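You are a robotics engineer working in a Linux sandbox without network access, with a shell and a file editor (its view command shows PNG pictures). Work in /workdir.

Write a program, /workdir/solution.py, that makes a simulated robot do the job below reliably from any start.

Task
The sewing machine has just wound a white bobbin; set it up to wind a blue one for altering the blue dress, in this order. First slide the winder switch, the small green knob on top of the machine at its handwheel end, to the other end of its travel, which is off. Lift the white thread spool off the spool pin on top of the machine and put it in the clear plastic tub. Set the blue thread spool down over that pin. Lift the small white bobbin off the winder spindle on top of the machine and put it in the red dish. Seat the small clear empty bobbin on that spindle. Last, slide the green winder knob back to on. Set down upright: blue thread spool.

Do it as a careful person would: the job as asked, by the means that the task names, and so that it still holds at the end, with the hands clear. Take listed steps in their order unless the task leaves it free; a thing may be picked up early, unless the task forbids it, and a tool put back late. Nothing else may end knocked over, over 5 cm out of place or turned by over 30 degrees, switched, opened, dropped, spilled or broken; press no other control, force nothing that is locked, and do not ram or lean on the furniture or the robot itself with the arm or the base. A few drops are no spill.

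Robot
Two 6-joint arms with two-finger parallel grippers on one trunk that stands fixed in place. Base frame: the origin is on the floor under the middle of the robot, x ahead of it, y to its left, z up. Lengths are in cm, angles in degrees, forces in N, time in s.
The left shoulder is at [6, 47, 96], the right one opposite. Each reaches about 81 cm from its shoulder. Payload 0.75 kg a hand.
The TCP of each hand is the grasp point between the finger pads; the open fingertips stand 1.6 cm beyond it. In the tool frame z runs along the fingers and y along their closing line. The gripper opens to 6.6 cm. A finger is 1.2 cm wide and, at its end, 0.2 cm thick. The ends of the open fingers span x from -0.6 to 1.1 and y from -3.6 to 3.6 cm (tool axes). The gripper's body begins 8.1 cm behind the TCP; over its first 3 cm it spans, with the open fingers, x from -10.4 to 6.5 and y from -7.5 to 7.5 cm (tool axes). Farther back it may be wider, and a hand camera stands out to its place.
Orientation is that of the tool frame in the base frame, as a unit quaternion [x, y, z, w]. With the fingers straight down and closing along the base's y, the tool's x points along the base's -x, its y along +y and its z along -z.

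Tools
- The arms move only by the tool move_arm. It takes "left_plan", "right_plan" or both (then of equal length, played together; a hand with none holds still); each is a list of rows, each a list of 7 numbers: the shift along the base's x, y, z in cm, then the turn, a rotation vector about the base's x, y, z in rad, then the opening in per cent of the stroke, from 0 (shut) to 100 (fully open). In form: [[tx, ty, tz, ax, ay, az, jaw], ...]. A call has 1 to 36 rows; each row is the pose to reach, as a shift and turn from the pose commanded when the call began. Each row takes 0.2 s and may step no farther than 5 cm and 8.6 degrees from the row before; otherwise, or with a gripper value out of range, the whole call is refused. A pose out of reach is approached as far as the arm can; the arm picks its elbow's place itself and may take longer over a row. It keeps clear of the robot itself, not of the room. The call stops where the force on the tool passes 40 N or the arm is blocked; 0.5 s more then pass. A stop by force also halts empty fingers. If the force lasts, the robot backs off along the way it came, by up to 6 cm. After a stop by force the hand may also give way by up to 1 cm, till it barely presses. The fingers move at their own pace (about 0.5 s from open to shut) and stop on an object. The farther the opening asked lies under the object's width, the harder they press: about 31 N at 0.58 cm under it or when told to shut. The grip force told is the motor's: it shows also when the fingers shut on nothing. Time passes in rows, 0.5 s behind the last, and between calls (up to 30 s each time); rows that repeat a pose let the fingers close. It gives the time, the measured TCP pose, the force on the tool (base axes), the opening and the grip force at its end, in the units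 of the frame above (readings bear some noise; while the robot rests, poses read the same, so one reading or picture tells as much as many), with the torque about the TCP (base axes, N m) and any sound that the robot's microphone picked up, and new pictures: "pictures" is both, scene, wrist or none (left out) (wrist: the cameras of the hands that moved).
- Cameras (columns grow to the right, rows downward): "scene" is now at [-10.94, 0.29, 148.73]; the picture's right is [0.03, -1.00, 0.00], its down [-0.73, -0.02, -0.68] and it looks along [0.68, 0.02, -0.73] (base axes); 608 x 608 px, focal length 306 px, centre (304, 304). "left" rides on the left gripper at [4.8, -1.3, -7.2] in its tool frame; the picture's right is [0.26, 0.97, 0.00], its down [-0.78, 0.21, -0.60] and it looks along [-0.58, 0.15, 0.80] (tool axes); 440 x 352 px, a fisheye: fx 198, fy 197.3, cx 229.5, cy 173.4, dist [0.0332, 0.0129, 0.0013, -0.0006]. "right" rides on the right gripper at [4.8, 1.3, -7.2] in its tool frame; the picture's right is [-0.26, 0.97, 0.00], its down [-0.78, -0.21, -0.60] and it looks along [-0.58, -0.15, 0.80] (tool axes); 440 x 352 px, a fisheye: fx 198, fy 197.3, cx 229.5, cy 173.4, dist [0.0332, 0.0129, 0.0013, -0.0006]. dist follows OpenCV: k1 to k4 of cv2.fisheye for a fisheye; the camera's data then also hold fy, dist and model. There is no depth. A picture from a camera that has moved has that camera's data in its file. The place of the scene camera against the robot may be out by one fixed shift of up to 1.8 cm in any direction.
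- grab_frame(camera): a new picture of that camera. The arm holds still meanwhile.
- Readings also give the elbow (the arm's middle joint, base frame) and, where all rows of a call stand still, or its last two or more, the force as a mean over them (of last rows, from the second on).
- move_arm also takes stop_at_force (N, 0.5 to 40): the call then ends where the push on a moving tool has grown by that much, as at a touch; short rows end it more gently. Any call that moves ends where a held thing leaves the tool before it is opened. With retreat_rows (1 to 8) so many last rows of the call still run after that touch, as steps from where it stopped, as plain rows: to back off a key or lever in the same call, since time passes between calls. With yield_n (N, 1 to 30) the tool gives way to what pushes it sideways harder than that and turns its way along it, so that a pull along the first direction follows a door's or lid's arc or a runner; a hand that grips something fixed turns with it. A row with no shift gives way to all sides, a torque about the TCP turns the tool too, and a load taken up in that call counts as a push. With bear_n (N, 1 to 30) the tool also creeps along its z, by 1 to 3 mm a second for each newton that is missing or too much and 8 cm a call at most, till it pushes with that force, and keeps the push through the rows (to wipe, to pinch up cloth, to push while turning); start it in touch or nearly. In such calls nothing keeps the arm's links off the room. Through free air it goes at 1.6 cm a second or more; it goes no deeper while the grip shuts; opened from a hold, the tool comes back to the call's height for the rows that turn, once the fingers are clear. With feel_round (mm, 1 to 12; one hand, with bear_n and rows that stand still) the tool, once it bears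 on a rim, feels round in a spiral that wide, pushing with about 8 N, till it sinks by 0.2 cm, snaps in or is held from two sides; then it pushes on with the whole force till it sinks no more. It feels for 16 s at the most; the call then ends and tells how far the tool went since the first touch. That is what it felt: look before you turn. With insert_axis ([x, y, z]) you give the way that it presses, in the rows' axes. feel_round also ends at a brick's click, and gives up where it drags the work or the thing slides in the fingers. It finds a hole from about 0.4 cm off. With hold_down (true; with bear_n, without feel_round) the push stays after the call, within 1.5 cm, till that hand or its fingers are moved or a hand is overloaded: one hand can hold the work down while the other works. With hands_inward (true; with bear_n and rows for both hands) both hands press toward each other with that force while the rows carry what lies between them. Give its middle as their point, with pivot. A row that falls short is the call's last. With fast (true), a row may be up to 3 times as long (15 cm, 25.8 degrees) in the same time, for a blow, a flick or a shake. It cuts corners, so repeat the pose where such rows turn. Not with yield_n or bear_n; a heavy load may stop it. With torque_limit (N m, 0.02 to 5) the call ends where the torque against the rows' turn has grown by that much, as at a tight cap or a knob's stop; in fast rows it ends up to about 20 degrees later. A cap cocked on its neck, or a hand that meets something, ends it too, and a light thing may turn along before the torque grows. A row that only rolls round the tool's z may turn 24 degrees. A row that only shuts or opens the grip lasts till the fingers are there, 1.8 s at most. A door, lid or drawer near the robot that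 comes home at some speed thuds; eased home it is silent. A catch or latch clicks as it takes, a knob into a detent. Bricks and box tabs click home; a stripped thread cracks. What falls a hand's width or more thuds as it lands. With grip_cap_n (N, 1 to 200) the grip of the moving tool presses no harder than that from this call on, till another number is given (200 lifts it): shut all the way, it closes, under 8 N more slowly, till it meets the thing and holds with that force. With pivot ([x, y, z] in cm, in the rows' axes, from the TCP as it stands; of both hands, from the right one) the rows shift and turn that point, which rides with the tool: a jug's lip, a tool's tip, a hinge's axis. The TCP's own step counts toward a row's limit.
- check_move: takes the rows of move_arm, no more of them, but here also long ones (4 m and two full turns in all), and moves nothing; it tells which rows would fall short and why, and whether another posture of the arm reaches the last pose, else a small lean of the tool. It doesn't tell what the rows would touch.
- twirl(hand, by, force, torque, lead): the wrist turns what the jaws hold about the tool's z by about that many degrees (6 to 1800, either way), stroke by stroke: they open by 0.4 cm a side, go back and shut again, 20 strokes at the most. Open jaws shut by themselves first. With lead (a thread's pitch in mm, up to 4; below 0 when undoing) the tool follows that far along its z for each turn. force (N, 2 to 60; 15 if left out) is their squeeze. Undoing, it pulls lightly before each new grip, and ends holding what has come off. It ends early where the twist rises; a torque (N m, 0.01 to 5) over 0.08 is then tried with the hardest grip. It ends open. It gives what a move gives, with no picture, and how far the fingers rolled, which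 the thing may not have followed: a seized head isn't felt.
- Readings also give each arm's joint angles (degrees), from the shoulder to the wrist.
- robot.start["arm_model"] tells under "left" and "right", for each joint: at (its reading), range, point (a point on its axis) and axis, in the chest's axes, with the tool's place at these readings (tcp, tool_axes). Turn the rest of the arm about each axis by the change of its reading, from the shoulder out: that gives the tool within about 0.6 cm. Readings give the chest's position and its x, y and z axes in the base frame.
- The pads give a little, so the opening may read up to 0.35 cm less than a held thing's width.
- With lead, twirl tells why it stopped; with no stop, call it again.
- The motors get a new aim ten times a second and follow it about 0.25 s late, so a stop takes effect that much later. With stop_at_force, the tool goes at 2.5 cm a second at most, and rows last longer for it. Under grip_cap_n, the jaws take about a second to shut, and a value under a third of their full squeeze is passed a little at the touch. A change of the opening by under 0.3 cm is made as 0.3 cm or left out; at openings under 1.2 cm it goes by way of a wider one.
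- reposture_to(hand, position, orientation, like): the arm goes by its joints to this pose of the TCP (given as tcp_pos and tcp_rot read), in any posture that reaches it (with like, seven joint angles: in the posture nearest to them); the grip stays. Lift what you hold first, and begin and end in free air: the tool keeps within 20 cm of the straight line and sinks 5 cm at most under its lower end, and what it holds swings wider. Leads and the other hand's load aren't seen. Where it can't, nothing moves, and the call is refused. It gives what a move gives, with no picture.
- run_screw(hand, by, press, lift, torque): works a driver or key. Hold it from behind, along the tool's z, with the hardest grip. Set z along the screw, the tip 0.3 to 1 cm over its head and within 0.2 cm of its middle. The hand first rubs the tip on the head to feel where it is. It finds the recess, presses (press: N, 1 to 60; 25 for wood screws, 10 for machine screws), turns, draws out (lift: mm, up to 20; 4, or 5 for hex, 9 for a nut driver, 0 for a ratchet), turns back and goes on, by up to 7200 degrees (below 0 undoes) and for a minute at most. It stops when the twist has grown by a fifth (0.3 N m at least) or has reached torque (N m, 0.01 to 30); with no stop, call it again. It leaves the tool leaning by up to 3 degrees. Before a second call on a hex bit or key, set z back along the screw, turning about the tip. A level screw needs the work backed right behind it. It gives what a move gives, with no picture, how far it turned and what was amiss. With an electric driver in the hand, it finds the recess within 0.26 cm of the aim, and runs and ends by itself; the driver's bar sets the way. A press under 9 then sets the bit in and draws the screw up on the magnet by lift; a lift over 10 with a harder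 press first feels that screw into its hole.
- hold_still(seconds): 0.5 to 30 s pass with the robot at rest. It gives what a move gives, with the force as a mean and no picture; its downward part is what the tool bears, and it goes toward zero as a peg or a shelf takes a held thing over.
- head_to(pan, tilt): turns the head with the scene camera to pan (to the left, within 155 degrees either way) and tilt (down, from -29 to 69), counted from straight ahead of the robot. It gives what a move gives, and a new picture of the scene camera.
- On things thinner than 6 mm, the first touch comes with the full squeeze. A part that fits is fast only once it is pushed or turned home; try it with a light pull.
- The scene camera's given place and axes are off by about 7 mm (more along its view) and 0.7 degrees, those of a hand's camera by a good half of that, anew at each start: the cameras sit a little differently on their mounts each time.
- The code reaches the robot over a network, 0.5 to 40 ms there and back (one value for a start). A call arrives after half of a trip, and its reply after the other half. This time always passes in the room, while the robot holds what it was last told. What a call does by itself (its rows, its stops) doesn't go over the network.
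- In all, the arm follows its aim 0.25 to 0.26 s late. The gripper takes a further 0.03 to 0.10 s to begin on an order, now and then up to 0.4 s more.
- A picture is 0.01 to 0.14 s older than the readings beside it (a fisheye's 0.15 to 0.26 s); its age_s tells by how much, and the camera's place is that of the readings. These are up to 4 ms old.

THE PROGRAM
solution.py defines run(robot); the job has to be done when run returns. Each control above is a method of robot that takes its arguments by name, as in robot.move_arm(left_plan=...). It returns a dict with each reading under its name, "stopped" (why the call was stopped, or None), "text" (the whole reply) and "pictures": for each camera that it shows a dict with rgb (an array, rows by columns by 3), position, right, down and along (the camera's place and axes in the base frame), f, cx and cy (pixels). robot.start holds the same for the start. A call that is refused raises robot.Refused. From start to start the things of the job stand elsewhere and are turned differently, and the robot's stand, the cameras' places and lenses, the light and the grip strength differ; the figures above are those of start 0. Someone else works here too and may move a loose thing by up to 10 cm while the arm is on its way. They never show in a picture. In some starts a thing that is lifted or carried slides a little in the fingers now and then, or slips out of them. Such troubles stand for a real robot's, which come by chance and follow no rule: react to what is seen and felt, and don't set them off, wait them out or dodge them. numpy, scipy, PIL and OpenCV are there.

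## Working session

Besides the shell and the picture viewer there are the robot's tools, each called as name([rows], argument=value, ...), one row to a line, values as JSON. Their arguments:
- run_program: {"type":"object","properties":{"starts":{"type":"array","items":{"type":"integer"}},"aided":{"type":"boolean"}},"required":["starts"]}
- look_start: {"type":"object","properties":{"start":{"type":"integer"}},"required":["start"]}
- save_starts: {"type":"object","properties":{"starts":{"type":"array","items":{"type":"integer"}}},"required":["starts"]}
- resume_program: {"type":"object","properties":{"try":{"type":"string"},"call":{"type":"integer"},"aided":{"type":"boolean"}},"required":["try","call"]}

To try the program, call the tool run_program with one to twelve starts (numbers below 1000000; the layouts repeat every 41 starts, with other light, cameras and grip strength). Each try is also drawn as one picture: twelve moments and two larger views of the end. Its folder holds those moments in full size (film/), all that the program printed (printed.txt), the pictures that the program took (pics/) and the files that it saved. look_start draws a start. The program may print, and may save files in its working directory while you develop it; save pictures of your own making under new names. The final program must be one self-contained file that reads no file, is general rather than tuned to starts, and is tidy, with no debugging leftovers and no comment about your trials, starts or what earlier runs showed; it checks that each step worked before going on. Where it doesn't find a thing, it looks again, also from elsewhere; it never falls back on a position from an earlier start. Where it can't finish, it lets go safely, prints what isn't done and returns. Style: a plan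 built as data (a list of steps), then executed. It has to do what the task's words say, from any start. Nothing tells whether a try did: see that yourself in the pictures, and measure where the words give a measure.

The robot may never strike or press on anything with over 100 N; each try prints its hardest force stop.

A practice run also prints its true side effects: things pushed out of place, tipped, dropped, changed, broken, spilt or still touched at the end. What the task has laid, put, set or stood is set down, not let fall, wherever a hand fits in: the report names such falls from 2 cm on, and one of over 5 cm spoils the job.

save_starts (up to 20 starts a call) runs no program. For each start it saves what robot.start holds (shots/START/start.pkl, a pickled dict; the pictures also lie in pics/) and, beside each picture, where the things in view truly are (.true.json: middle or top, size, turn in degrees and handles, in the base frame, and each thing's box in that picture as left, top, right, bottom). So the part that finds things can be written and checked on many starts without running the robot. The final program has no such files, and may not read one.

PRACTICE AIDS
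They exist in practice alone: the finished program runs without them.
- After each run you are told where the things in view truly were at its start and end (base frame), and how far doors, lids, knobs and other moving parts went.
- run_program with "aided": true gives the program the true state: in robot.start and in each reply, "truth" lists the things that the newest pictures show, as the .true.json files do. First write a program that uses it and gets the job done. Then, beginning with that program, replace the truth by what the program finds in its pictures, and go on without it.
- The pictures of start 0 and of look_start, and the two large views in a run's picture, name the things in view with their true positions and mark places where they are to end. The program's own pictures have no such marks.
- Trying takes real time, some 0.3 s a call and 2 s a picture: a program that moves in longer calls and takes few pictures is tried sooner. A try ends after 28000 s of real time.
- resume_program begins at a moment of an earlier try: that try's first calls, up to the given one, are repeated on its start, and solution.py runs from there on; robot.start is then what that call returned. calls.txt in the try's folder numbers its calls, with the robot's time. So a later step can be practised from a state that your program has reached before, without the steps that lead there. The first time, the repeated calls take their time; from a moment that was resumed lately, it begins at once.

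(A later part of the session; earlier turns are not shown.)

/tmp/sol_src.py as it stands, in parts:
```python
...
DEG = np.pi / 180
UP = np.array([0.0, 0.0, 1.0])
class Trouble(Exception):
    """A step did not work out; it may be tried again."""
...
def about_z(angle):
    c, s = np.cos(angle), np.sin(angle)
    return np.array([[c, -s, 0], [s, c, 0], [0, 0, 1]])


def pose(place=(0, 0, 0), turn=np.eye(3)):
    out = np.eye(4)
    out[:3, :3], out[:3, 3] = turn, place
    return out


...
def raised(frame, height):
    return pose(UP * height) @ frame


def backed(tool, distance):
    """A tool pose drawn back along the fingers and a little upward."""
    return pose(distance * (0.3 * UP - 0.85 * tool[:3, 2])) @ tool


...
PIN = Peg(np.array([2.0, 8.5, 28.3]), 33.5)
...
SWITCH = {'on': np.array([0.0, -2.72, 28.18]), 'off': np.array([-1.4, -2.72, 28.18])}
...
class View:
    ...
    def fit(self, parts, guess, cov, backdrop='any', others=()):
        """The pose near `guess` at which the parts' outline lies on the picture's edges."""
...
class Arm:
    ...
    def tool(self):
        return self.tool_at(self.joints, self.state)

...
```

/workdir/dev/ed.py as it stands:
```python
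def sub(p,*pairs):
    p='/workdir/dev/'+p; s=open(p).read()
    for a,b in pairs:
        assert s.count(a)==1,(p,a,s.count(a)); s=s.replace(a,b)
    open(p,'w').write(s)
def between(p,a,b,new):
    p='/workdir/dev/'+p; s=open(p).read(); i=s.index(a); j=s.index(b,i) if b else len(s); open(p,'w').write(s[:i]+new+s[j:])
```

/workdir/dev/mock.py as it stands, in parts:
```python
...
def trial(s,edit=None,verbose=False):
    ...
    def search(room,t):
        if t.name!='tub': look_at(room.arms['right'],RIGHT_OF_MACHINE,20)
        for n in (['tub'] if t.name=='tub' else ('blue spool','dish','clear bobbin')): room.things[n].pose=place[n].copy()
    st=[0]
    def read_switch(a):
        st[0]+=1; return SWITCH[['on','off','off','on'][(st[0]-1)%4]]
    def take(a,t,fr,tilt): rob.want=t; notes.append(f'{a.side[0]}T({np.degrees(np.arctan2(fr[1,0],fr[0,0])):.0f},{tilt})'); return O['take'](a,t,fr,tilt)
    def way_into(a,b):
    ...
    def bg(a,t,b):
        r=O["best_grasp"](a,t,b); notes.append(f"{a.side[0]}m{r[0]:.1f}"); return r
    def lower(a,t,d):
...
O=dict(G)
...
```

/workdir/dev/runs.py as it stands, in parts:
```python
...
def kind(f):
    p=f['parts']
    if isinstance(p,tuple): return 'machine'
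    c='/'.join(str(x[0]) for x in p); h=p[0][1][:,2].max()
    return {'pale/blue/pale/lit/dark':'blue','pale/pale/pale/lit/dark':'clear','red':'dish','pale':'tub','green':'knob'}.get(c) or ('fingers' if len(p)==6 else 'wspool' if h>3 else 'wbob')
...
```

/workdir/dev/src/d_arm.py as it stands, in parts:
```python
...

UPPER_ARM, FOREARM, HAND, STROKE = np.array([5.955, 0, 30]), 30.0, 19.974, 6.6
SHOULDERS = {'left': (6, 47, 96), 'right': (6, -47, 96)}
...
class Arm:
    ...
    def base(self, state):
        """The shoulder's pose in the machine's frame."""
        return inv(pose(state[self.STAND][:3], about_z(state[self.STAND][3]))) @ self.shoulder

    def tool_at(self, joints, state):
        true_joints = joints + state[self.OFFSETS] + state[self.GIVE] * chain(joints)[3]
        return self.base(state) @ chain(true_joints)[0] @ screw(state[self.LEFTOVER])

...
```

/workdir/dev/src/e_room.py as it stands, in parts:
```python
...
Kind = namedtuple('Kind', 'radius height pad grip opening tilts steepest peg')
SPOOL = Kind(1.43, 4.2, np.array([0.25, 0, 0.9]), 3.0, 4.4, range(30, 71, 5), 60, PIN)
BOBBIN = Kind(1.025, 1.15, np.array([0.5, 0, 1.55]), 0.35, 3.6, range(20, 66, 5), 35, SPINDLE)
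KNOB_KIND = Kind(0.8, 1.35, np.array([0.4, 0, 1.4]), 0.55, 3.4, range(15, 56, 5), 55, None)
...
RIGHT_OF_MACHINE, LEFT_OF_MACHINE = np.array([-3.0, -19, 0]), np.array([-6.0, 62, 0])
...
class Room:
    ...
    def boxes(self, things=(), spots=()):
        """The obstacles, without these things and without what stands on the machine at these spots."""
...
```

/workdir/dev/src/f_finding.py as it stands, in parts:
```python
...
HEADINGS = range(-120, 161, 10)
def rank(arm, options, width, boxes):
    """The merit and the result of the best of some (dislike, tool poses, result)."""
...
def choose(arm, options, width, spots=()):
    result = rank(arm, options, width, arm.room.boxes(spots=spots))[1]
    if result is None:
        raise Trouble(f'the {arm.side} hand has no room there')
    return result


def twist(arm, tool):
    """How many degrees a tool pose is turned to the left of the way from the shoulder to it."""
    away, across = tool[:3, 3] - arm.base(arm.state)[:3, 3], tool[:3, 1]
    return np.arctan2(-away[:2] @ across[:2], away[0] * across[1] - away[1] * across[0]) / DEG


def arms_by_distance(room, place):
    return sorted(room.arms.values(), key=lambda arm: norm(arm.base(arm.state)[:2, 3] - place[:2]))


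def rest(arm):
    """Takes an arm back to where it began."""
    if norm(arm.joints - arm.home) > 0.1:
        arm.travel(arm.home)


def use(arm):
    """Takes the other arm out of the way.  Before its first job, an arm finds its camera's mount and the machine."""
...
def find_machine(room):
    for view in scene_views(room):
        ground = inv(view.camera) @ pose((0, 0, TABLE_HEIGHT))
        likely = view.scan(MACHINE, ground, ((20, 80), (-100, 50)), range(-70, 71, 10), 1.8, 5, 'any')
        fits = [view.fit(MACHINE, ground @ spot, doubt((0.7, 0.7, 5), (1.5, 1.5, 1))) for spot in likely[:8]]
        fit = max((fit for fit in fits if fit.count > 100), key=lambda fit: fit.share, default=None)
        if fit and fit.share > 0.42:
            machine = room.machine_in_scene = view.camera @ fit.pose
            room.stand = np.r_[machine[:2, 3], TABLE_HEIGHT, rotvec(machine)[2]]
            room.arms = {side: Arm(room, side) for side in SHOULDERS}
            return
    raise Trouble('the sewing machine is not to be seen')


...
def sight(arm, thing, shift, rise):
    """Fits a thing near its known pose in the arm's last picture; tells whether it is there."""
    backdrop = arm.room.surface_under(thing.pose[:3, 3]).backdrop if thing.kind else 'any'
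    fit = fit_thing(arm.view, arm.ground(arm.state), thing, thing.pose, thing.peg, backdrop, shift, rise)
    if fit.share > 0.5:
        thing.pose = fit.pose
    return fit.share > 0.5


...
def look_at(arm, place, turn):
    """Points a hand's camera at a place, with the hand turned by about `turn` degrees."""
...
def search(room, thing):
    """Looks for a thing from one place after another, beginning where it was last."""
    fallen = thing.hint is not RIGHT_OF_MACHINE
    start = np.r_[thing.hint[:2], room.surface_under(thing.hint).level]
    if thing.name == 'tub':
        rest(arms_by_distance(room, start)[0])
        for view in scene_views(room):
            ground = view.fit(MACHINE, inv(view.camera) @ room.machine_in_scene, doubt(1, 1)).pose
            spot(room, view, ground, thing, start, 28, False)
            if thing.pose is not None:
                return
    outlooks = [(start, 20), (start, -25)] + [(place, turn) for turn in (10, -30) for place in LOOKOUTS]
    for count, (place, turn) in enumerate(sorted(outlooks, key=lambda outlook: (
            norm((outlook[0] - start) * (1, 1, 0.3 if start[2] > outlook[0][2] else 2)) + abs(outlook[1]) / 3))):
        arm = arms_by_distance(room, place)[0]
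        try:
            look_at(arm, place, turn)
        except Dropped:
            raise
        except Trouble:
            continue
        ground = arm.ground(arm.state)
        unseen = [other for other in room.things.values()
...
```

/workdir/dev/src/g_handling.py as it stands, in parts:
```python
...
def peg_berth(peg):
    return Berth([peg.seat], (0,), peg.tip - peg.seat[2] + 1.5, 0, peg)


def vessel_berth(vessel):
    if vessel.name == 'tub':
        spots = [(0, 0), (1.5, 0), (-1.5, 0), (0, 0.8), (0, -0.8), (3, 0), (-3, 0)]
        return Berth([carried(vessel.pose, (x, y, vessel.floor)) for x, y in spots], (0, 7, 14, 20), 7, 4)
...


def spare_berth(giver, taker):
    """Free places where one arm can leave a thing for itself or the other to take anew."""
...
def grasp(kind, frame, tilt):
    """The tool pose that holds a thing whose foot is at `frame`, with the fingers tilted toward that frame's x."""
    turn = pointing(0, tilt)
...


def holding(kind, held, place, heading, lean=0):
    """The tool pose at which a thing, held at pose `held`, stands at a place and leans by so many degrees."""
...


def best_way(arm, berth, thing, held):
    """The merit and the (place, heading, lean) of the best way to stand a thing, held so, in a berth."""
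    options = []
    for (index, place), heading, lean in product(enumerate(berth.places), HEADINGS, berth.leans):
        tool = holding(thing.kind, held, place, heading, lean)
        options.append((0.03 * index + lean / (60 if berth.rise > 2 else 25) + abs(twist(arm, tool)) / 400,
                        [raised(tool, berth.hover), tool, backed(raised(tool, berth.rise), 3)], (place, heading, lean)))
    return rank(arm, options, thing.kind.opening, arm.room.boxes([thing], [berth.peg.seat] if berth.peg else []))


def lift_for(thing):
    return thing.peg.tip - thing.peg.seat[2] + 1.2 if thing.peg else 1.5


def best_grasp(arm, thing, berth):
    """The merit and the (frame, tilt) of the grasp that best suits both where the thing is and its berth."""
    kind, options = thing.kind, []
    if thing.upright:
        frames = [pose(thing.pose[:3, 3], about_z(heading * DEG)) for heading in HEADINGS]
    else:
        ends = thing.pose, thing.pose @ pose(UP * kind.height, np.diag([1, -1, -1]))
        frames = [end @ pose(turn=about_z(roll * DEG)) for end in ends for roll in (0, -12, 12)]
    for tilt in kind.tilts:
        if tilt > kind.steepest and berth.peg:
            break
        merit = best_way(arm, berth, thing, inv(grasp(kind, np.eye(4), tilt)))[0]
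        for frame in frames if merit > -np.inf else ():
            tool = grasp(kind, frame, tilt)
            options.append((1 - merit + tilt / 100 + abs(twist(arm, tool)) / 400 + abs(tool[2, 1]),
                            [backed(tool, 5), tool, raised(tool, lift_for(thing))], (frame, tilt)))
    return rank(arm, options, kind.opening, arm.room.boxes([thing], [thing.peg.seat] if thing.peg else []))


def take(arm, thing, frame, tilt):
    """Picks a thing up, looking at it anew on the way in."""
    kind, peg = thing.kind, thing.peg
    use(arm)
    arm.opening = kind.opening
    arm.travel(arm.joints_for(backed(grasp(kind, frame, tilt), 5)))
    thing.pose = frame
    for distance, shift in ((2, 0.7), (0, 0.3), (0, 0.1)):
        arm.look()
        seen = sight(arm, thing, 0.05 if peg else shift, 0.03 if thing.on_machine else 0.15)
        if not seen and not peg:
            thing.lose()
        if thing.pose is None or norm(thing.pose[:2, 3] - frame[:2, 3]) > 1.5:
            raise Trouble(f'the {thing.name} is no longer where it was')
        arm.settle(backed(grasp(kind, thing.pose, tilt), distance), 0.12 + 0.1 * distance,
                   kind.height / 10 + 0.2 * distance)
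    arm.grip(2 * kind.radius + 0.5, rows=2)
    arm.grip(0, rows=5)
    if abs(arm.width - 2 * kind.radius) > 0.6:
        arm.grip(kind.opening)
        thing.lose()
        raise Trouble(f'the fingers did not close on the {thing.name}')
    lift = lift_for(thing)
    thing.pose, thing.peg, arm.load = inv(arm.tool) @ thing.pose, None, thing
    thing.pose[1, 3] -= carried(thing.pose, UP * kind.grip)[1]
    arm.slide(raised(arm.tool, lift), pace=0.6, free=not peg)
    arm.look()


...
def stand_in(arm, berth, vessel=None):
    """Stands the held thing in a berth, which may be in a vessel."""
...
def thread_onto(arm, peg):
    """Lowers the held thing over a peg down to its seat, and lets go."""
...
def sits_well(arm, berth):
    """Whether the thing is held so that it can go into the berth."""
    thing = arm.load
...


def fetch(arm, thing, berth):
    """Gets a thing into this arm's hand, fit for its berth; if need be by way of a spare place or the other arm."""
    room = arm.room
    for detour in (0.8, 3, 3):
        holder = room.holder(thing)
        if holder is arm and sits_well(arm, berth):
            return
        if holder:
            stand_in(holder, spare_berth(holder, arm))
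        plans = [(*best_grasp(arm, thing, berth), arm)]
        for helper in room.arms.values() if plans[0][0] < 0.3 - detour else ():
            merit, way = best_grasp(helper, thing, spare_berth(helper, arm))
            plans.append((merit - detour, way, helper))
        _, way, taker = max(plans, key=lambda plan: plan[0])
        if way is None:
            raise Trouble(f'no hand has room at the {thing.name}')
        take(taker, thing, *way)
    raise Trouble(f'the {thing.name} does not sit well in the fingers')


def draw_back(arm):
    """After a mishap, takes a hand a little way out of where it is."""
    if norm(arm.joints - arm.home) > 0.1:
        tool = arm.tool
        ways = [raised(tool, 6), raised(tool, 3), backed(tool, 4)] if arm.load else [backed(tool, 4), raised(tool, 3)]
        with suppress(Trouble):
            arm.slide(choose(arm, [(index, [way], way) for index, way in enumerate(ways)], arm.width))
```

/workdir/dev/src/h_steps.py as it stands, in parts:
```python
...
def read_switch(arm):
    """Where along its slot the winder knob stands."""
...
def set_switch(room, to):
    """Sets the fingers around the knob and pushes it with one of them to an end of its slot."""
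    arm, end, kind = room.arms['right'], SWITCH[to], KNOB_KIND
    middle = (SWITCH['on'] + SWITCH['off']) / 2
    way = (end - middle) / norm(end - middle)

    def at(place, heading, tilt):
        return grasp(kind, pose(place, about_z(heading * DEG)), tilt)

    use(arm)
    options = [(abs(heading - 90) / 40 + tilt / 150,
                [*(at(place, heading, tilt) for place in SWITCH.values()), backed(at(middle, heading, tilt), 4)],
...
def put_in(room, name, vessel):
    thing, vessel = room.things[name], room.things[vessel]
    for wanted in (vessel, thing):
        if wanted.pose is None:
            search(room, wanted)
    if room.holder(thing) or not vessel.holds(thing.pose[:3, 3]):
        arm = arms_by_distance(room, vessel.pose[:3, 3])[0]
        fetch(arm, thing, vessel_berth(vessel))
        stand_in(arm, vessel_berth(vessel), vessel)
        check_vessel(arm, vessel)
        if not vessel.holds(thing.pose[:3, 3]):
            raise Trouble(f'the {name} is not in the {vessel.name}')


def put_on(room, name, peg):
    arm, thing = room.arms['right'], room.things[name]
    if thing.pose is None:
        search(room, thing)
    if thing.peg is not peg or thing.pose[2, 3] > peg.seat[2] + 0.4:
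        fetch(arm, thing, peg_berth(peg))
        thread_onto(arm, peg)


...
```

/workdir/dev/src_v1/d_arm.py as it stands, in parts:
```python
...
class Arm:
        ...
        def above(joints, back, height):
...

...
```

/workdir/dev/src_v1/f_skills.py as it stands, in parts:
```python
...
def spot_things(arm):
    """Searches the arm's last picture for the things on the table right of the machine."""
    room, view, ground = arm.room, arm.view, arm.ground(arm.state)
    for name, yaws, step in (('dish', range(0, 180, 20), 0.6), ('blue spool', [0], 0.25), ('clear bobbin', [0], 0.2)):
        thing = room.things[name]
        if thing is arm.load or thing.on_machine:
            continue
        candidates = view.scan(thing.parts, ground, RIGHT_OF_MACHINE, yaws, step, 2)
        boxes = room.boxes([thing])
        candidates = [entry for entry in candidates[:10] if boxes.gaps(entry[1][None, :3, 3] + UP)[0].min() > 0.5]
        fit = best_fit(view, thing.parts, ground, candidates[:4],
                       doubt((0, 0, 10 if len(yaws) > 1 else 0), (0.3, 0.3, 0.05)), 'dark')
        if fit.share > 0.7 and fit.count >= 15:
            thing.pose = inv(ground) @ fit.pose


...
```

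```bash
cd /workdir; python - <<'E'
import sys; sys.path.insert(0,'dev')
from ed import *
sub('src/f_finding.py',("def twist(arm, tool):",'''def ablest(room, rate):
    """The merit and the result of the better `rate(arm)`, and that arm."""
    return max(((*rate(arm), arm) for arm in room.arms.values()), key=lambda plan: plan[0])


def twist(arm, tool):'''),
("((20, 80), (-100, 50))","((18, 76), (-100, 100))"),
("""    if fit.share > 0.5:
        thing.pose = fit.pose
    return fit.share > 0.5
""","""    seen = fit.share > (0.5 if thing.kind else 0.58)
    if seen:
        thing.pose = fit.pose
    return seen
"""))
between('src/g_handling.py',"def fetch(","def draw_back",'''def fetch(room, thing, berth):
    """Gets a thing into a hand, fit for its berth, if need be by way of a spare place; gives that arm."""
    nearest = arms_by_distance(room, berth.places[0])[0]
    for detour in (0.8, 3, 3):
        holder = room.holder(thing)
        if holder and sits_well(holder, berth):
            return holder
        if holder:
            stand_in(holder, spare_berth(holder, nearest))
        merit, way, taker = ablest(room, lambda arm: best_grasp(arm, thing, berth))
        if merit < 0.3 - detour:
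            other = ablest(room, lambda arm: best_grasp(arm, thing, spare_berth(arm, nearest)))
            if other[0] - detour > merit:
                _, way, taker = other
        if way is None:
            raise Trouble(f'no hand has room at the {thing.name}')
        take(taker, thing, *way)
    raise Trouble(f'the {thing.name} does not sit well in the fingers')


''')
sub('src/h_steps.py',("    arm, end, kind = room.arms['right'], SWITCH[to], KNOB_KIND\n","    end, kind = SWITCH[to], KNOB_KIND\n"),
("""    use(arm)
    options = [(abs(heading - 90) / 40 + tilt / 150,
                [*(at(place, heading, tilt) for place in SWITCH.values()), backed(at(middle, heading, tilt), 4)],
                (heading, tilt)) for heading, tilt in product(range(60, 101, 10), kind.tilts)]
    hand = choose(arm, options, kind.opening, list(SWITCH.values()))
""","""    options = [(abs(askew) / 40 + tilt / 150 + 0.5 * (side < 0),
                [*(at(place, side + askew, tilt) for place in SWITCH.values()), backed(at(middle, side + askew, tilt), 4)],
                (side + askew, tilt)) for side, askew, tilt in product((90, -90), range(-30, 31, 10), kind.tilts)]
    arm = ablest(room, lambda arm: rank(arm, options, kind.opening, room.boxes(spots=SWITCH.values())))[2]
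    use(arm)
    hand = choose(arm, options, kind.opening, SWITCH.values())
"""),
("""        arm = arms_by_distance(room, vessel.pose[:3, 3])[0]
        fetch(arm, thing, vessel_berth(vessel))
""","""        arm = fetch(room, thing, vessel_berth(vessel))
"""),
("    arm, thing = room.arms['right'], room.things[name]\n","    thing = room.things[name]\n"),
("""        fetch(arm, thing, peg_berth(peg))
        thread_onto(arm, peg)
""","""        thread_onto(fetch(room, thing, peg_berth(peg)), peg)
"""))
sub('src/e_room.py',("range(30, 71, 5), 60, PIN","range(30, 86, 5), 60, PIN"))
sub('mock.py',("if t.name!='tub': look_at(room.arms['right'],RIGHT_OF_MACHINE,20)","if t.name!='tub': look_at(arms_by_distance(room,RIGHT_OF_MACHINE)[0],RIGHT_OF_MACHINE,20)"),
('r=O["best_grasp"](a,t,b); notes.append(f"{a.side[0]}m{r[0]:.1f}"); return r','r=O["best_grasp"](a,t,b); r[1] and notes.append(f"{a.side[0]}m{r[0]:.1f}"); return r'),
("    def read_switch(a):\n","    def read_switch(a):\n        if st[0]%2==0: notes.append(f'{a.side[0]}S({np.degrees(np.arctan2(a.tool[1,2],a.tool[0,2])):.0f},{np.degrees(np.arccos(-a.tool[2,2])):.0f})')\n"))
E
cat > /tmp/mc.py <<'E'
import sys; sys.path.insert(0,'/workdir/dev')
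from mock import *
stands=[(-51,14.5,0),(-56,14.5,0),(-51,9.5,0),(-56,9.5,0),(-41,19.5,0),(-36,14.5,0),(-61,19.5,0),(-51,24.5,0),(-46,4.5,0),(-76,24.5,45),(-71,14.5,45),(-81,29.5,45),(-86,39.5,45),(-76,9.5,-45),(-76,-0.5,-45),(-81,-5.5,-45),(-71,4.5,-45),(-51,34.5,0)]
for i,(x,y,a) in list(enumerate(stands))[int(sys.argv[1])::2]:
    print((x,y,a),end=' ')
    trial(i,lambda M,place:inv(pose((x,y,-76),about_z(a*DEG))))
E
(python /tmp/mc.py 0 > /tmp/mc0.txt 2>&1 &  python /tmp/mc.py 1 > /tmp/mc1.txt 2>&1; wait); cat /tmp/mc0.txt /tmp/mc1.txt | cut -c1-420
```

```text
Still running in the background as job /tmp/bash_jobs.1000/3d8e7fb99f48 (pid 4484).
```

```bash
cat /tmp/mc0.txt /tmp/mc1.txt | cut -c1-420
```

```text
(-51, 14.5, 0) 0 [ 51.  -14.5] t231 n98 cpu154 rS(90,25) lm-1.2 lm-0.4 rm0.5 rT(40,50) <2> rP(50,0)1.0 <2> lm-0.2 lT(-50,45) <3> lP(40,20)0.4 <2> rm0.4 rT(-30,50) <2> rP(40,0)1.0 <4> rm0.5 rT(50,25) <2> rP(60,0)0.7 <2> rm0.3 rT(90,35) <2> rP(50,0)0.8 <None> <4> rS(90,25)
(-51, 9.5, 0) 2 [51.  -9.5] t210 n86 cpu55 rS(90,35) lm-0.3 lT(-40,60) lP(-20,20)0.4 <3> rm0.2 rT(-10,55) <3> rP(40,0)0.8 <None> <4> rm0.5 rT(60,35) <2> rP(60,0)0.8 <2> rm0.2 rT(160,30) <3> rP(50,0)0.8 <5> <2> rS(90,35)
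(-41, 19.5, 0) 4 [ 41.  -19.5] t226 n97 cpu92 rS(90,20) lm-0.6 lm-0.0 rm0.7 rT(40,30) <2> rP(50,0)1.0 <2> lm0.3 lT(-60,35) <2> lP(-90,7)0.6 <3> rm0.6 rT(50,30) rP(40,0)1.0 <3> rm0.6 rT(50,20) <2> rP(60,0)0.7 <2> rm0.6 rT(60,20) <2> rP(50,0)0.8 <3> rS(90,20)
(-61, 19.5, 0) 6 [ 61.  -19.5] t244 n99 cpu93 rS(80,50) rm0.0 rT(40,60) <2> rP(40,0)0.8 <2> lm-1.0 lT(-40,65) <2> lP(10,20)0.1 <3> rm-0.5 rT(30,55) <4> rP(30,0)0.5 <5> rm0.2 rT(60,45) <2> rP(-30,0)0.8 <5> rm-0.0 rT(-40,35) <2> rP(40,0)0.4 <3> <2> rS(80,50)
(-46, 4.5, 0) 8 [46.  -4.5] t204 n85 cpu70 <2> rS(90,30) lm-0.3 lT(-50,45) lP(60,20)0.2 <2> rm0.2 rT(60,55) <3> rP(50,0)0.8 <3> lm-1.4 rm0.5 rT(60,35) <2> rP(80,0)0.8 <3> rm0.5 rT(60,35) <2> rP(50,0)0.8 <3> <2> rS(90,30)
(-56, 14.5, 0) 1 [ 56.  -14.5] t248 n100 cpu150 rS(90,45) rm0.2 rT(20,60) <3> rP(30,0)1.0 <2> lm-0.4 lT(-40,55) <3> lP(-20,20)0.2 <3> rm0.1 rT(60,55) <2> rP(40,0)0.8 <3> rm0.4 rT(60,40) <2> rP(-10,0)0.8 <4> rm0.3 rT(50,35) <3> rP(50,0)0.8 <3> <2> rS(90,45)
(-56, 9.5, 0) 3 [56.  -9.5] t218 n86 cpu61 rS(90,50) lm-1.1 lm-0.4 rm-0.4 lT(-40,60) lP(-30,20)0.4 <3> rm-0.3 rT(0,60) <3> rP(40,0)0.5 <None> <4> rm0.2 rT(60,45) <2> rP(50,0)0.8 <3> rm0.0 rT(-30,35) <3> rP(40,0)0.5 <3> <2> rS(90,50)
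(-36, 14.5, 0) 5 [ 36.  -14.5] t218 n87 cpu54 rS(90,20) lm0.0 lT(-60,50) lP(100,14)0.5 <3> rm0.4 rT(70,50) <2> rP(50,0)1.0 <4> rm0.4 rT(50,20) <2> rP(-110,0)0.6 <4> rm0.6 rT(80,20) <3> rP(50,0)0.8 <3> rS(90,20)
(-51, 24.5, 0) 7 [ 51.  -24.5] t264 n111 cpu121 rS(90,20) rm0.5 rT(30,45) <2> rP(50,0)1.0 <2> lm-0.3 lT(-50,50) <2> <2> lP(-50,20)0.3 <2> rm0.5 rT(50,35) <2> rP(30,0)1.0 <3> rm0.6 rT(50,20) <2> rP(50,0)0.8 <4> rm-0.5 rT(100,45) <2> rP(-50,0)0.9 <None> <3> rm0.7 rT(-50,20) <2> rP(50,0)0.8 <2> rS(90,20)
```

```bash
tail -n +6 /tmp/mc0.txt | cut -c1-420; tail -n +5 /tmp/mc1.txt | cut -c1-420; ps aux | grep mc.py | head -3
```

```text
(-76, 24.5, 45) 9 [ 36.42 -71.06] t536 n325 cpu739 rS(90,20) rm0.6 rT(20,30) <2> rP(10,0)0.9 <4> rm0.5 rT(10,30) rP(10,0)0.9 rm0.5 rT(10,30) !! !! rP(10,0)0.9 rm0.5 rT(10,30) rP(10,0)0.9 rm0.5 rT(10,30) rP(10,0)0.9 rm0.5 rT(10,30) !! !! rP(10,0)0.9 rm0.5 rT(10,30) rP(10,0)0.9 rm0.5 rT(10,30) rP(10,0)0.9 rm0.5 rT(10,30) !! !! rP(10,0)0.9 rm0.5 rT(10,30) rP(10,0)0.9 rm0.5 rT(10,30) rP(10,0)0.9 rm0.5 rT(10,30) !! !! rP(
agent     4829  0.0  0.0   4320  2700 ?        S    19:42   0:00 grep mc.py
```

```bash
pkill -f mc.py; cd /workdir; python - <<'E'
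import sys; sys.path.insert(0,'dev')
from ed import *
between('src/g_handling.py',"def best_way(","def lift_for",'''def best_way(arm, berth, thing, held):
    """The merit and the (place, heading, lean) of the best way to stand a thing, held so, in a berth."""
    options, places = [], [place for place in berth.places if arm.distance(place) < REACH]
    for (index, place), heading, lean in product(enumerate(places), HEADINGS, berth.leans):
        tool = holding(thing.kind, held, place, heading, lean)
        dislike = 0.03 * index + lean / (60 if berth.rise > 2 else 25) + abs(twist(arm, tool)) / 400
        poses = [raised(tool, berth.hover), tool, backed(raised(tool, berth.rise), 3)]
        options.append((dislike, poses, (place, heading, lean)))
    return rank(arm, options, thing.kind.opening, arm.room.boxes([thing], [berth.peg.seat] if berth.peg else []))


def tilts_for(arm, thing, berth):
    """The merit of each tilt of the grasp with which the arm can stand a thing in a berth."""
    kind = thing.kind
    merits = {tilt: best_way(arm, berth, thing, inv(grasp(kind, np.eye(4), tilt)))[0]
              for tilt in kind.tilts if tilt <= kind.steepest or not berth.peg}
    return {tilt: merit for tilt, merit in merits.items() if merit > -np.inf}


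''')
between('src/g_handling.py',"def best_grasp(","def take(",'''def best_grasp(arm, thing, tilts):
    """The merit and the (frame, tilt) of the best grasp, given the merits of the tilts."""
    kind, options = thing.kind, []
    if thing.upright:
        frames = [pose(thing.pose[:3, 3], about_z(heading * DEG)) for heading in HEADINGS]
    else:
        ends = thing.pose, thing.pose @ pose(UP * kind.height, np.diag([1, -1, -1]))
        frames = [end @ pose(turn=about_z(roll * DEG)) for end in ends for roll in (0, -12, 12)]
    for frame, (tilt, merit) in product(frames, tilts.items()):
        tool = grasp(kind, frame, tilt)
        dislike = 1 - merit + tilt / 100 + abs(twist(arm, tool)) / 400 + abs(tool[2, 1])
        options.append((dislike, [backed(tool, 5), tool, raised(tool, lift_for(thing))], (frame, tilt)))
    return rank(arm, options, kind.opening, arm.room.boxes([thing], [thing.peg.seat] if thing.peg else []))


''')
between('src/g_handling.py',"def fetch(","def draw_back",'''def fetch(room, thing, berth):
    """Gets a thing into a hand, fit for its berth, if need be by way of a spare place; gives that arm."""
    tilts = {arm: tilts_for(arm, thing, berth) for arm in room.arms.values()}
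    placer = max(tilts, key=lambda arm: max(tilts[arm].values(), default=-np.inf))
    if not tilts[placer]:
        raise Trouble(f'no hand reaches the place for the {thing.name}')
    for detour in (0.8, 3, 3):
        holder = room.holder(thing)
        if holder and sits_well(holder, berth):
            return holder
        if holder:
            stand_in(holder, spare_berth(holder, placer))
        merit, way, taker = ablest(room, lambda arm: best_grasp(arm, thing, tilts[arm]))
        if merit < 0.3 - detour:
            relay = ablest(room, lambda arm: best_grasp(arm, thing, tilts_for(arm, thing, spare_berth(arm, placer))))
            if relay[0] - detour > merit:
                _, way, taker = relay
        if way is None:
            raise Trouble(f'no hand has room at the {thing.name}')
        take(taker, thing, *way)
    raise Trouble(f'the {thing.name} does not sit well in the fingers')


''')
sub('src/d_arm.py',("UPPER_ARM, FOREARM, HAND, STROKE = np.array([5.955, 0, 30]), 30.0, 19.974, 6.6","UPPER_ARM, FOREARM, HAND, STROKE, REACH = np.array([5.955, 0, 30]), 30.0, 19.974, 6.6, 81"),
("    def tool_at(self","""    def distance(self, place):
        \"\"\"How far a place is from the shoulder, seen from above.\"\"\"
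        return norm(self.base(self.state)[:2, 3] - place[:2])

    def tool_at(self"""))
sub('src/f_finding.py',("""def arms_by_distance(room, place):
    return sorted(room.arms.values(), key=lambda arm: norm(arm.base(arm.state)[:2, 3] - place[:2]))
""","""def nearest_arm(room, place):
    return min(room.arms.values(), key=lambda arm: arm.distance(place))
"""),("rest(arms_by_distance(room, start)[0])","rest(nearest_arm(room, start))"),("arms_by_distance(room, place)[0]","nearest_arm(room, place)"))
sub('mock.py',("arms_by_distance(room,RIGHT_OF_MACHINE)[0]","nearest_arm(room,RIGHT_OF_MACHINE)"))
E
cat > /tmp/mc.py <<'E'
import sys; sys.path.insert(0,'/workdir/dev')
from mock import *
stands=[(-76,24.5,45),(-71,14.5,45),(-81,29.5,45),(-86,39.5,45),(-76,9.5,-45),(-76,-0.5,-45),(-81,-5.5,-45),(-71,4.5,-45)]
for i,(x,y,a) in list(enumerate(stands))[int(sys.argv[1])::2]:
    print((x,y,a),end=' ')
    trial([6,17,22,23][i%4],lambda M,place:inv(pose((x,y,-76),about_z(a*DEG))))
E
(timeout 550 python /tmp/mc.py 0 > /tmp/mc0.txt 2>&1 &  timeout 550 python /tmp/mc.py 1 > /tmp/mc1.txt 2>&1; wait); cat /tmp/mc0.txt /tmp/mc1.txt | cut -c1-420
```

```text
(-76, 24.5, 45) 6 [ 36.42 -71.06] t206 n82 cpu39 rS(90,20) rm0.5 rT(20,30) <2> rP(20,0)0.8 <3> <3> rm0.0 rT(110,50) <2> rP(10,0)1.0 <4> rm0.6 rT(50,20) <2> rP(-80,0)0.8 <4> rm0.6 rT(10,20) <2> rP(50,0)0.7 <3> rS(90,20) <2>
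(-81, 29.5, 45) 22 [ 36.42 -78.14] t202 n81 cpu31 rS(90,20) rm-0.0 rT(10,30) <3> rP(90,0)0.3 <3> <3> rm0.6 rT(-70,30) rP(10,0)1.0 <3> rm0.6 rT(50,20) <2> rP(-80,0)0.8 <3> rm0.6 rT(10,20) <2> rP(50,0)0.7 <3> rS(90,20) <2>
(-76, 9.5, -45) 6 [60.46 47.02] t151 n58 cpu64 <2> lS(-90,25) lm0.3 lT(-40,30) <2> lP(20,20)0.5 <3> <3> lm-0.6 lm-0.6 lT(10,60) <3> lP(-10,0)0.9 <3> lm-0.3 lT(-70,35) <3> lP(-60,0)0.7 <3> !! !! !! !! !! !! !! !! !! !! !! !! !! !! !! !! not done: seat the clear bobbin on the spindle (no hand has room at the clear bobbin) <2> not done: slide the winder switch to on
(-81, -5.5, -45) 22 [53.39 61.16] t197 n81 cpu32 <2> lS(-90,15) lm0.4 lT(-20,30) <2> lP(110,0)0.7 <3> <4> lm0.7 lT(-50,30) <2> lP(-20,0)1.0 <3> lm0.3 lT(-80,20) <2> lP(-60,0)0.9 <3> lm0.4 lT(-40,20) <2> lP(40,0)0.6 <4> <2> lS(-90,15)
(-71, 14.5, 45) 17 [ 39.95 -60.46] t26 n11 cpu116 rS(90,20) !! !! !! !! !! !! !! !! !! !! !! !! !! !! !! !! not done: put the white spool in the tub (no hand reaches the place for the white spool) <2> not done: set the blue spool on the pin not done: put the white bobbin in the dish not done: seat the clear bobbin on the spindle not done: slide the winder switch to on
(-86, 39.5, 45) 23 [ 32.88 -88.74] t200 n82 cpu26 rS(-90,15) rm0.5 rT(0,30) <2> rP(100,0)0.8 <3> <3> rm0.7 rT(-40,30) rP(0,0)1.0 <3> rm0.5 rT(50,25) <2> rP(-20,0)0.8 <2> rm0.6 rT(-30,20) <2> rP(50,0)0.7 <3> <2> rS(-90,15) <2>
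(-76, -0.5, -45) 17 [53.39 54.09] t203 n82 cpu39 <2> lS(-90,15) lm0.4 lT(-30,30) <2> lP(120,0)0.7 <3> <3> lm0.7 lT(-60,30) <2> lP(-30,0)1.0 <3> lm0.3 lT(-110,20) <2> lP(-60,0)0.9 <4> lm0.3 lT(-30,20) <2> lP(40,0)0.6 <3> <2> lS(-90,15) <2>
(-71, 4.5, -45) 23 [53.39 47.02] t199 n82 cpu31 <2> lS(-90,15) lm0.4 lT(-40,30) <2> lP(100,0)0.7 <3> <3> lm-0.4 lT(-40,55) <2> lP(-50,0)1.0 <4> lm0.4 lT(-110,20) <2> lP(-70,0)0.9 <3> lm-0.6 lm0.4 lT(-40,40) <3> lP(50,0)0.2 <3> <2> lS(-90,15) <2>
```

```bash
cd /workdir; cat dev/sets.py; cat dev/mk.sh; wc -l dev/src/*.py; cat /tmp/bash_jobs.1000/3d8e7fb99f48/stdout | tail -40; ls
```

```text
_SETS=[lambda d:[('drop','blue spool','right',round(d.uniform(9,20))),('drop','clear bobbin','right',round(d.uniform(9,20))),('drop','white bobbin','right',round(d.uniform(30,50)))]]
#!/bin/bash
cd /workdir; cat dev/src/*.py > solution.py; [ "$1" = final ] || cat dev/wrap.py dev/sets.py >> solution.py; python -c "import ast;ast.parse(open('/workdir/solution.py').read())"; wc -l solution.py
  102 dev/src/a_geometry.py
  132 dev/src/b_models.py
  207 dev/src/c_vision.py
  348 dev/src/d_arm.py
  135 dev/src/e_room.py
  205 dev/src/f_finding.py
  253 dev/src/g_handling.py
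  114 dev/src/h_steps.py
 1496 total
(-51, 14.5, 0) 0 [ 51.  -14.5] t231 n98 cpu154 rS(90,25) lm-1.2 lm-0.4 rm0.5 rT(40,50) <2> rP(50,0)1.0 <2> lm-0.2 lT(-50,45) <3> lP(40,20)0.4 <2> rm0.4 rT(-30,50) <2> rP(40,0)1.0 <4> rm0.5 rT(50,25) <2> rP(60,0)0.7 <2> rm0.3 rT(90,35) <2> rP(50,0)0.8 <None> <4> rS(90,25)
(-51, 9.5, 0) 2 [51.  -9.5] t210 n86 cpu55 rS(90,35) lm-0.3 lT(-40,60) lP(-20,20)0.4 <3> rm0.2 rT(-10,55) <3> rP(40,0)0.8 <None> <4> rm0.5 rT(60,35) <2> rP(60,0)0.8 <2> rm0.2 rT(160,30) <3> rP(50,0)0.8 <5> <2> rS(90,35)
(-41, 19.5, 0) 4 [ 41.  -19.5] t226 n97 cpu92 rS(90,20) lm-0.6 lm-0.0 rm0.7 rT(40,30) <2> rP(50,0)1.0 <2> lm0.3 lT(-60,35) <2> lP(-90,7)0.6 <3> rm0.6 rT(50,30) rP(40,0)1.0 <3> rm0.6 rT(50,20) <2> rP(60,0)0.7 <2> rm0.6 rT(60,20) <2> rP(50,0)0.8 <3> rS(90,20)
(-61, 19.5, 0) 6 [ 61.  -19.5] t244 n99 cpu93 rS(80,50) rm0.0 rT(40,60) <2> rP(40,0)0.8 <2> lm-1.0 lT(-40,65) <2> lP(10,20)0.1 <3> rm-0.5 rT(30,55) <4> rP(30,0)0.5 <5> rm0.2 rT(60,45) <2> rP(-30,0)0.8 <5> rm-0.0 rT(-40,35) <2> rP(40,0)0.4 <3> <2> rS(80,50)
(-46, 4.5, 0) 8 [46.  -4.5] t204 n85 cpu70 <2> rS(90,30) lm-0.3 lT(-50,45) lP(60,20)0.2 <2> rm0.2 rT(60,55) <3> rP(50,0)0.8 <3> lm-1.4 rm0.5 rT(60,35) <2> rP(80,0)0.8 <3> rm0.5 rT(60,35) <2> rP(50,0)0.8 <3> <2> rS(90,30)
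(-71, 14.5, 45) 10 [ 39.95 -60.46] t538 n325 cpu772 rS(90,20) rm0.6 rT(30,30) <2> rP(-70,0)0.9 <3> rm0.4 rT(-70,30) rP(-70,0)0.9 rm0.4 rT(-70,30) !! !! rP(-70,0)0.9 rm0.4 rT(-70,30) rP(-70,0)0.9 rm0.4 rT(-70,30) rP(-70,0)0.9 rm0.4 rT(-70,30) !! !! rP(-70,0)0.9 rm0.4 rT(-70,30) rP(-70,0)0.9 rm0.4 rT(-70,30) rP(-70,0)0.9 rm0.4 rT(-70,30) !! !! rP(-70,0)0.9 rm0.4 rT(-70,30) rP(-70,0)0.9 rm0.4 rT(-70,30) rP(-70,0)0.9 rm0
(-56, 14.5, 0) 1 [ 56.  -14.5] t248 n100 cpu150 rS(90,45) rm0.2 rT(20,60) <3> rP(30,0)1.0 <2> lm-0.4 lT(-40,55) <3> lP(-20,20)0.2 <3> rm0.1 rT(60,55) <2> rP(40,0)0.8 <3> rm0.4 rT(60,40) <2> rP(-10,0)0.8 <4> rm0.3 rT(50,35) <3> rP(50,0)0.8 <3> <2> rS(90,45)
(-56, 9.5, 0) 3 [56.  -9.5] t218 n86 cpu61 rS(90,50) lm-1.1 lm-0.4 rm-0.4 lT(-40,60) lP(-30,20)0.4 <3> rm-0.3 rT(0,60) <3> rP(40,0)0.5 <None> <4> rm0.2 rT(60,45) <2> rP(50,0)0.8 <3> rm0.0 rT(-30,35) <3> rP(40,0)0.5 <3> <2> rS(90,50)
(-36, 14.5, 0) 5 [ 36.  -14.5] t218 n87 cpu54 rS(90,20) lm0.0 lT(-60,50) lP(100,14)0.5 <3> rm0.4 rT(70,50) <2> rP(50,0)1.0 <4> rm0.4 rT(50,20) <2> rP(-110,0)0.6 <4> rm0.6 rT(80,20) <3> rP(50,0)0.8 <3> rS(90,20)
(-51, 24.5, 0) 7 [ 51.  -24.5] t264 n111 cpu121 rS(90,20) rm0.5 rT(30,45) <2> rP(50,0)1.0 <2> lm-0.3 lT(-50,50) <2> <2> lP(-50,20)0.3 <2> rm0.5 rT(50,35) <2> rP(30,0)1.0 <3> rm0.6 rT(50,20) <2> rP(50,0)0.8 <4> rm-0.5 rT(100,45) <2> rP(-50,0)0.9 <None> <3> rm0.7 rT(-50,20) <2> rP(50,0)0.8 <2> rS(90,20)
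(-76, 24.5, 45) 9 [ 36.42 -71.06] t536 n325 cpu739 rS(90,20) rm0.6 rT(20,30) <2> rP(10,0)0.9 <4> rm0.5 rT(10,30) rP(10,0)0.9 rm0.5 rT(10,30) !! !! rP(10,0)0.9 rm0.5 rT(10,30) rP(10,0)0.9 rm0.5 rT(10,30) rP(10,0)0.9 rm0.5 rT(10,30) !! !! rP(10,0)0.9 rm0.5 rT(10,30) rP(10,0)0.9 rm0.5 rT(10,30) rP(10,0)0.9 rm0.5 rT(10,30) !! !! rP(10,0)0.9 rm0.5 rT(10,30) rP(10,0)0.9 rm0.5 rT(10,30) rP(10,0)0.9 rm0.5 rT(10,30) !! !! rP(
dev
pics
runs
shots
solution.py
start0
```

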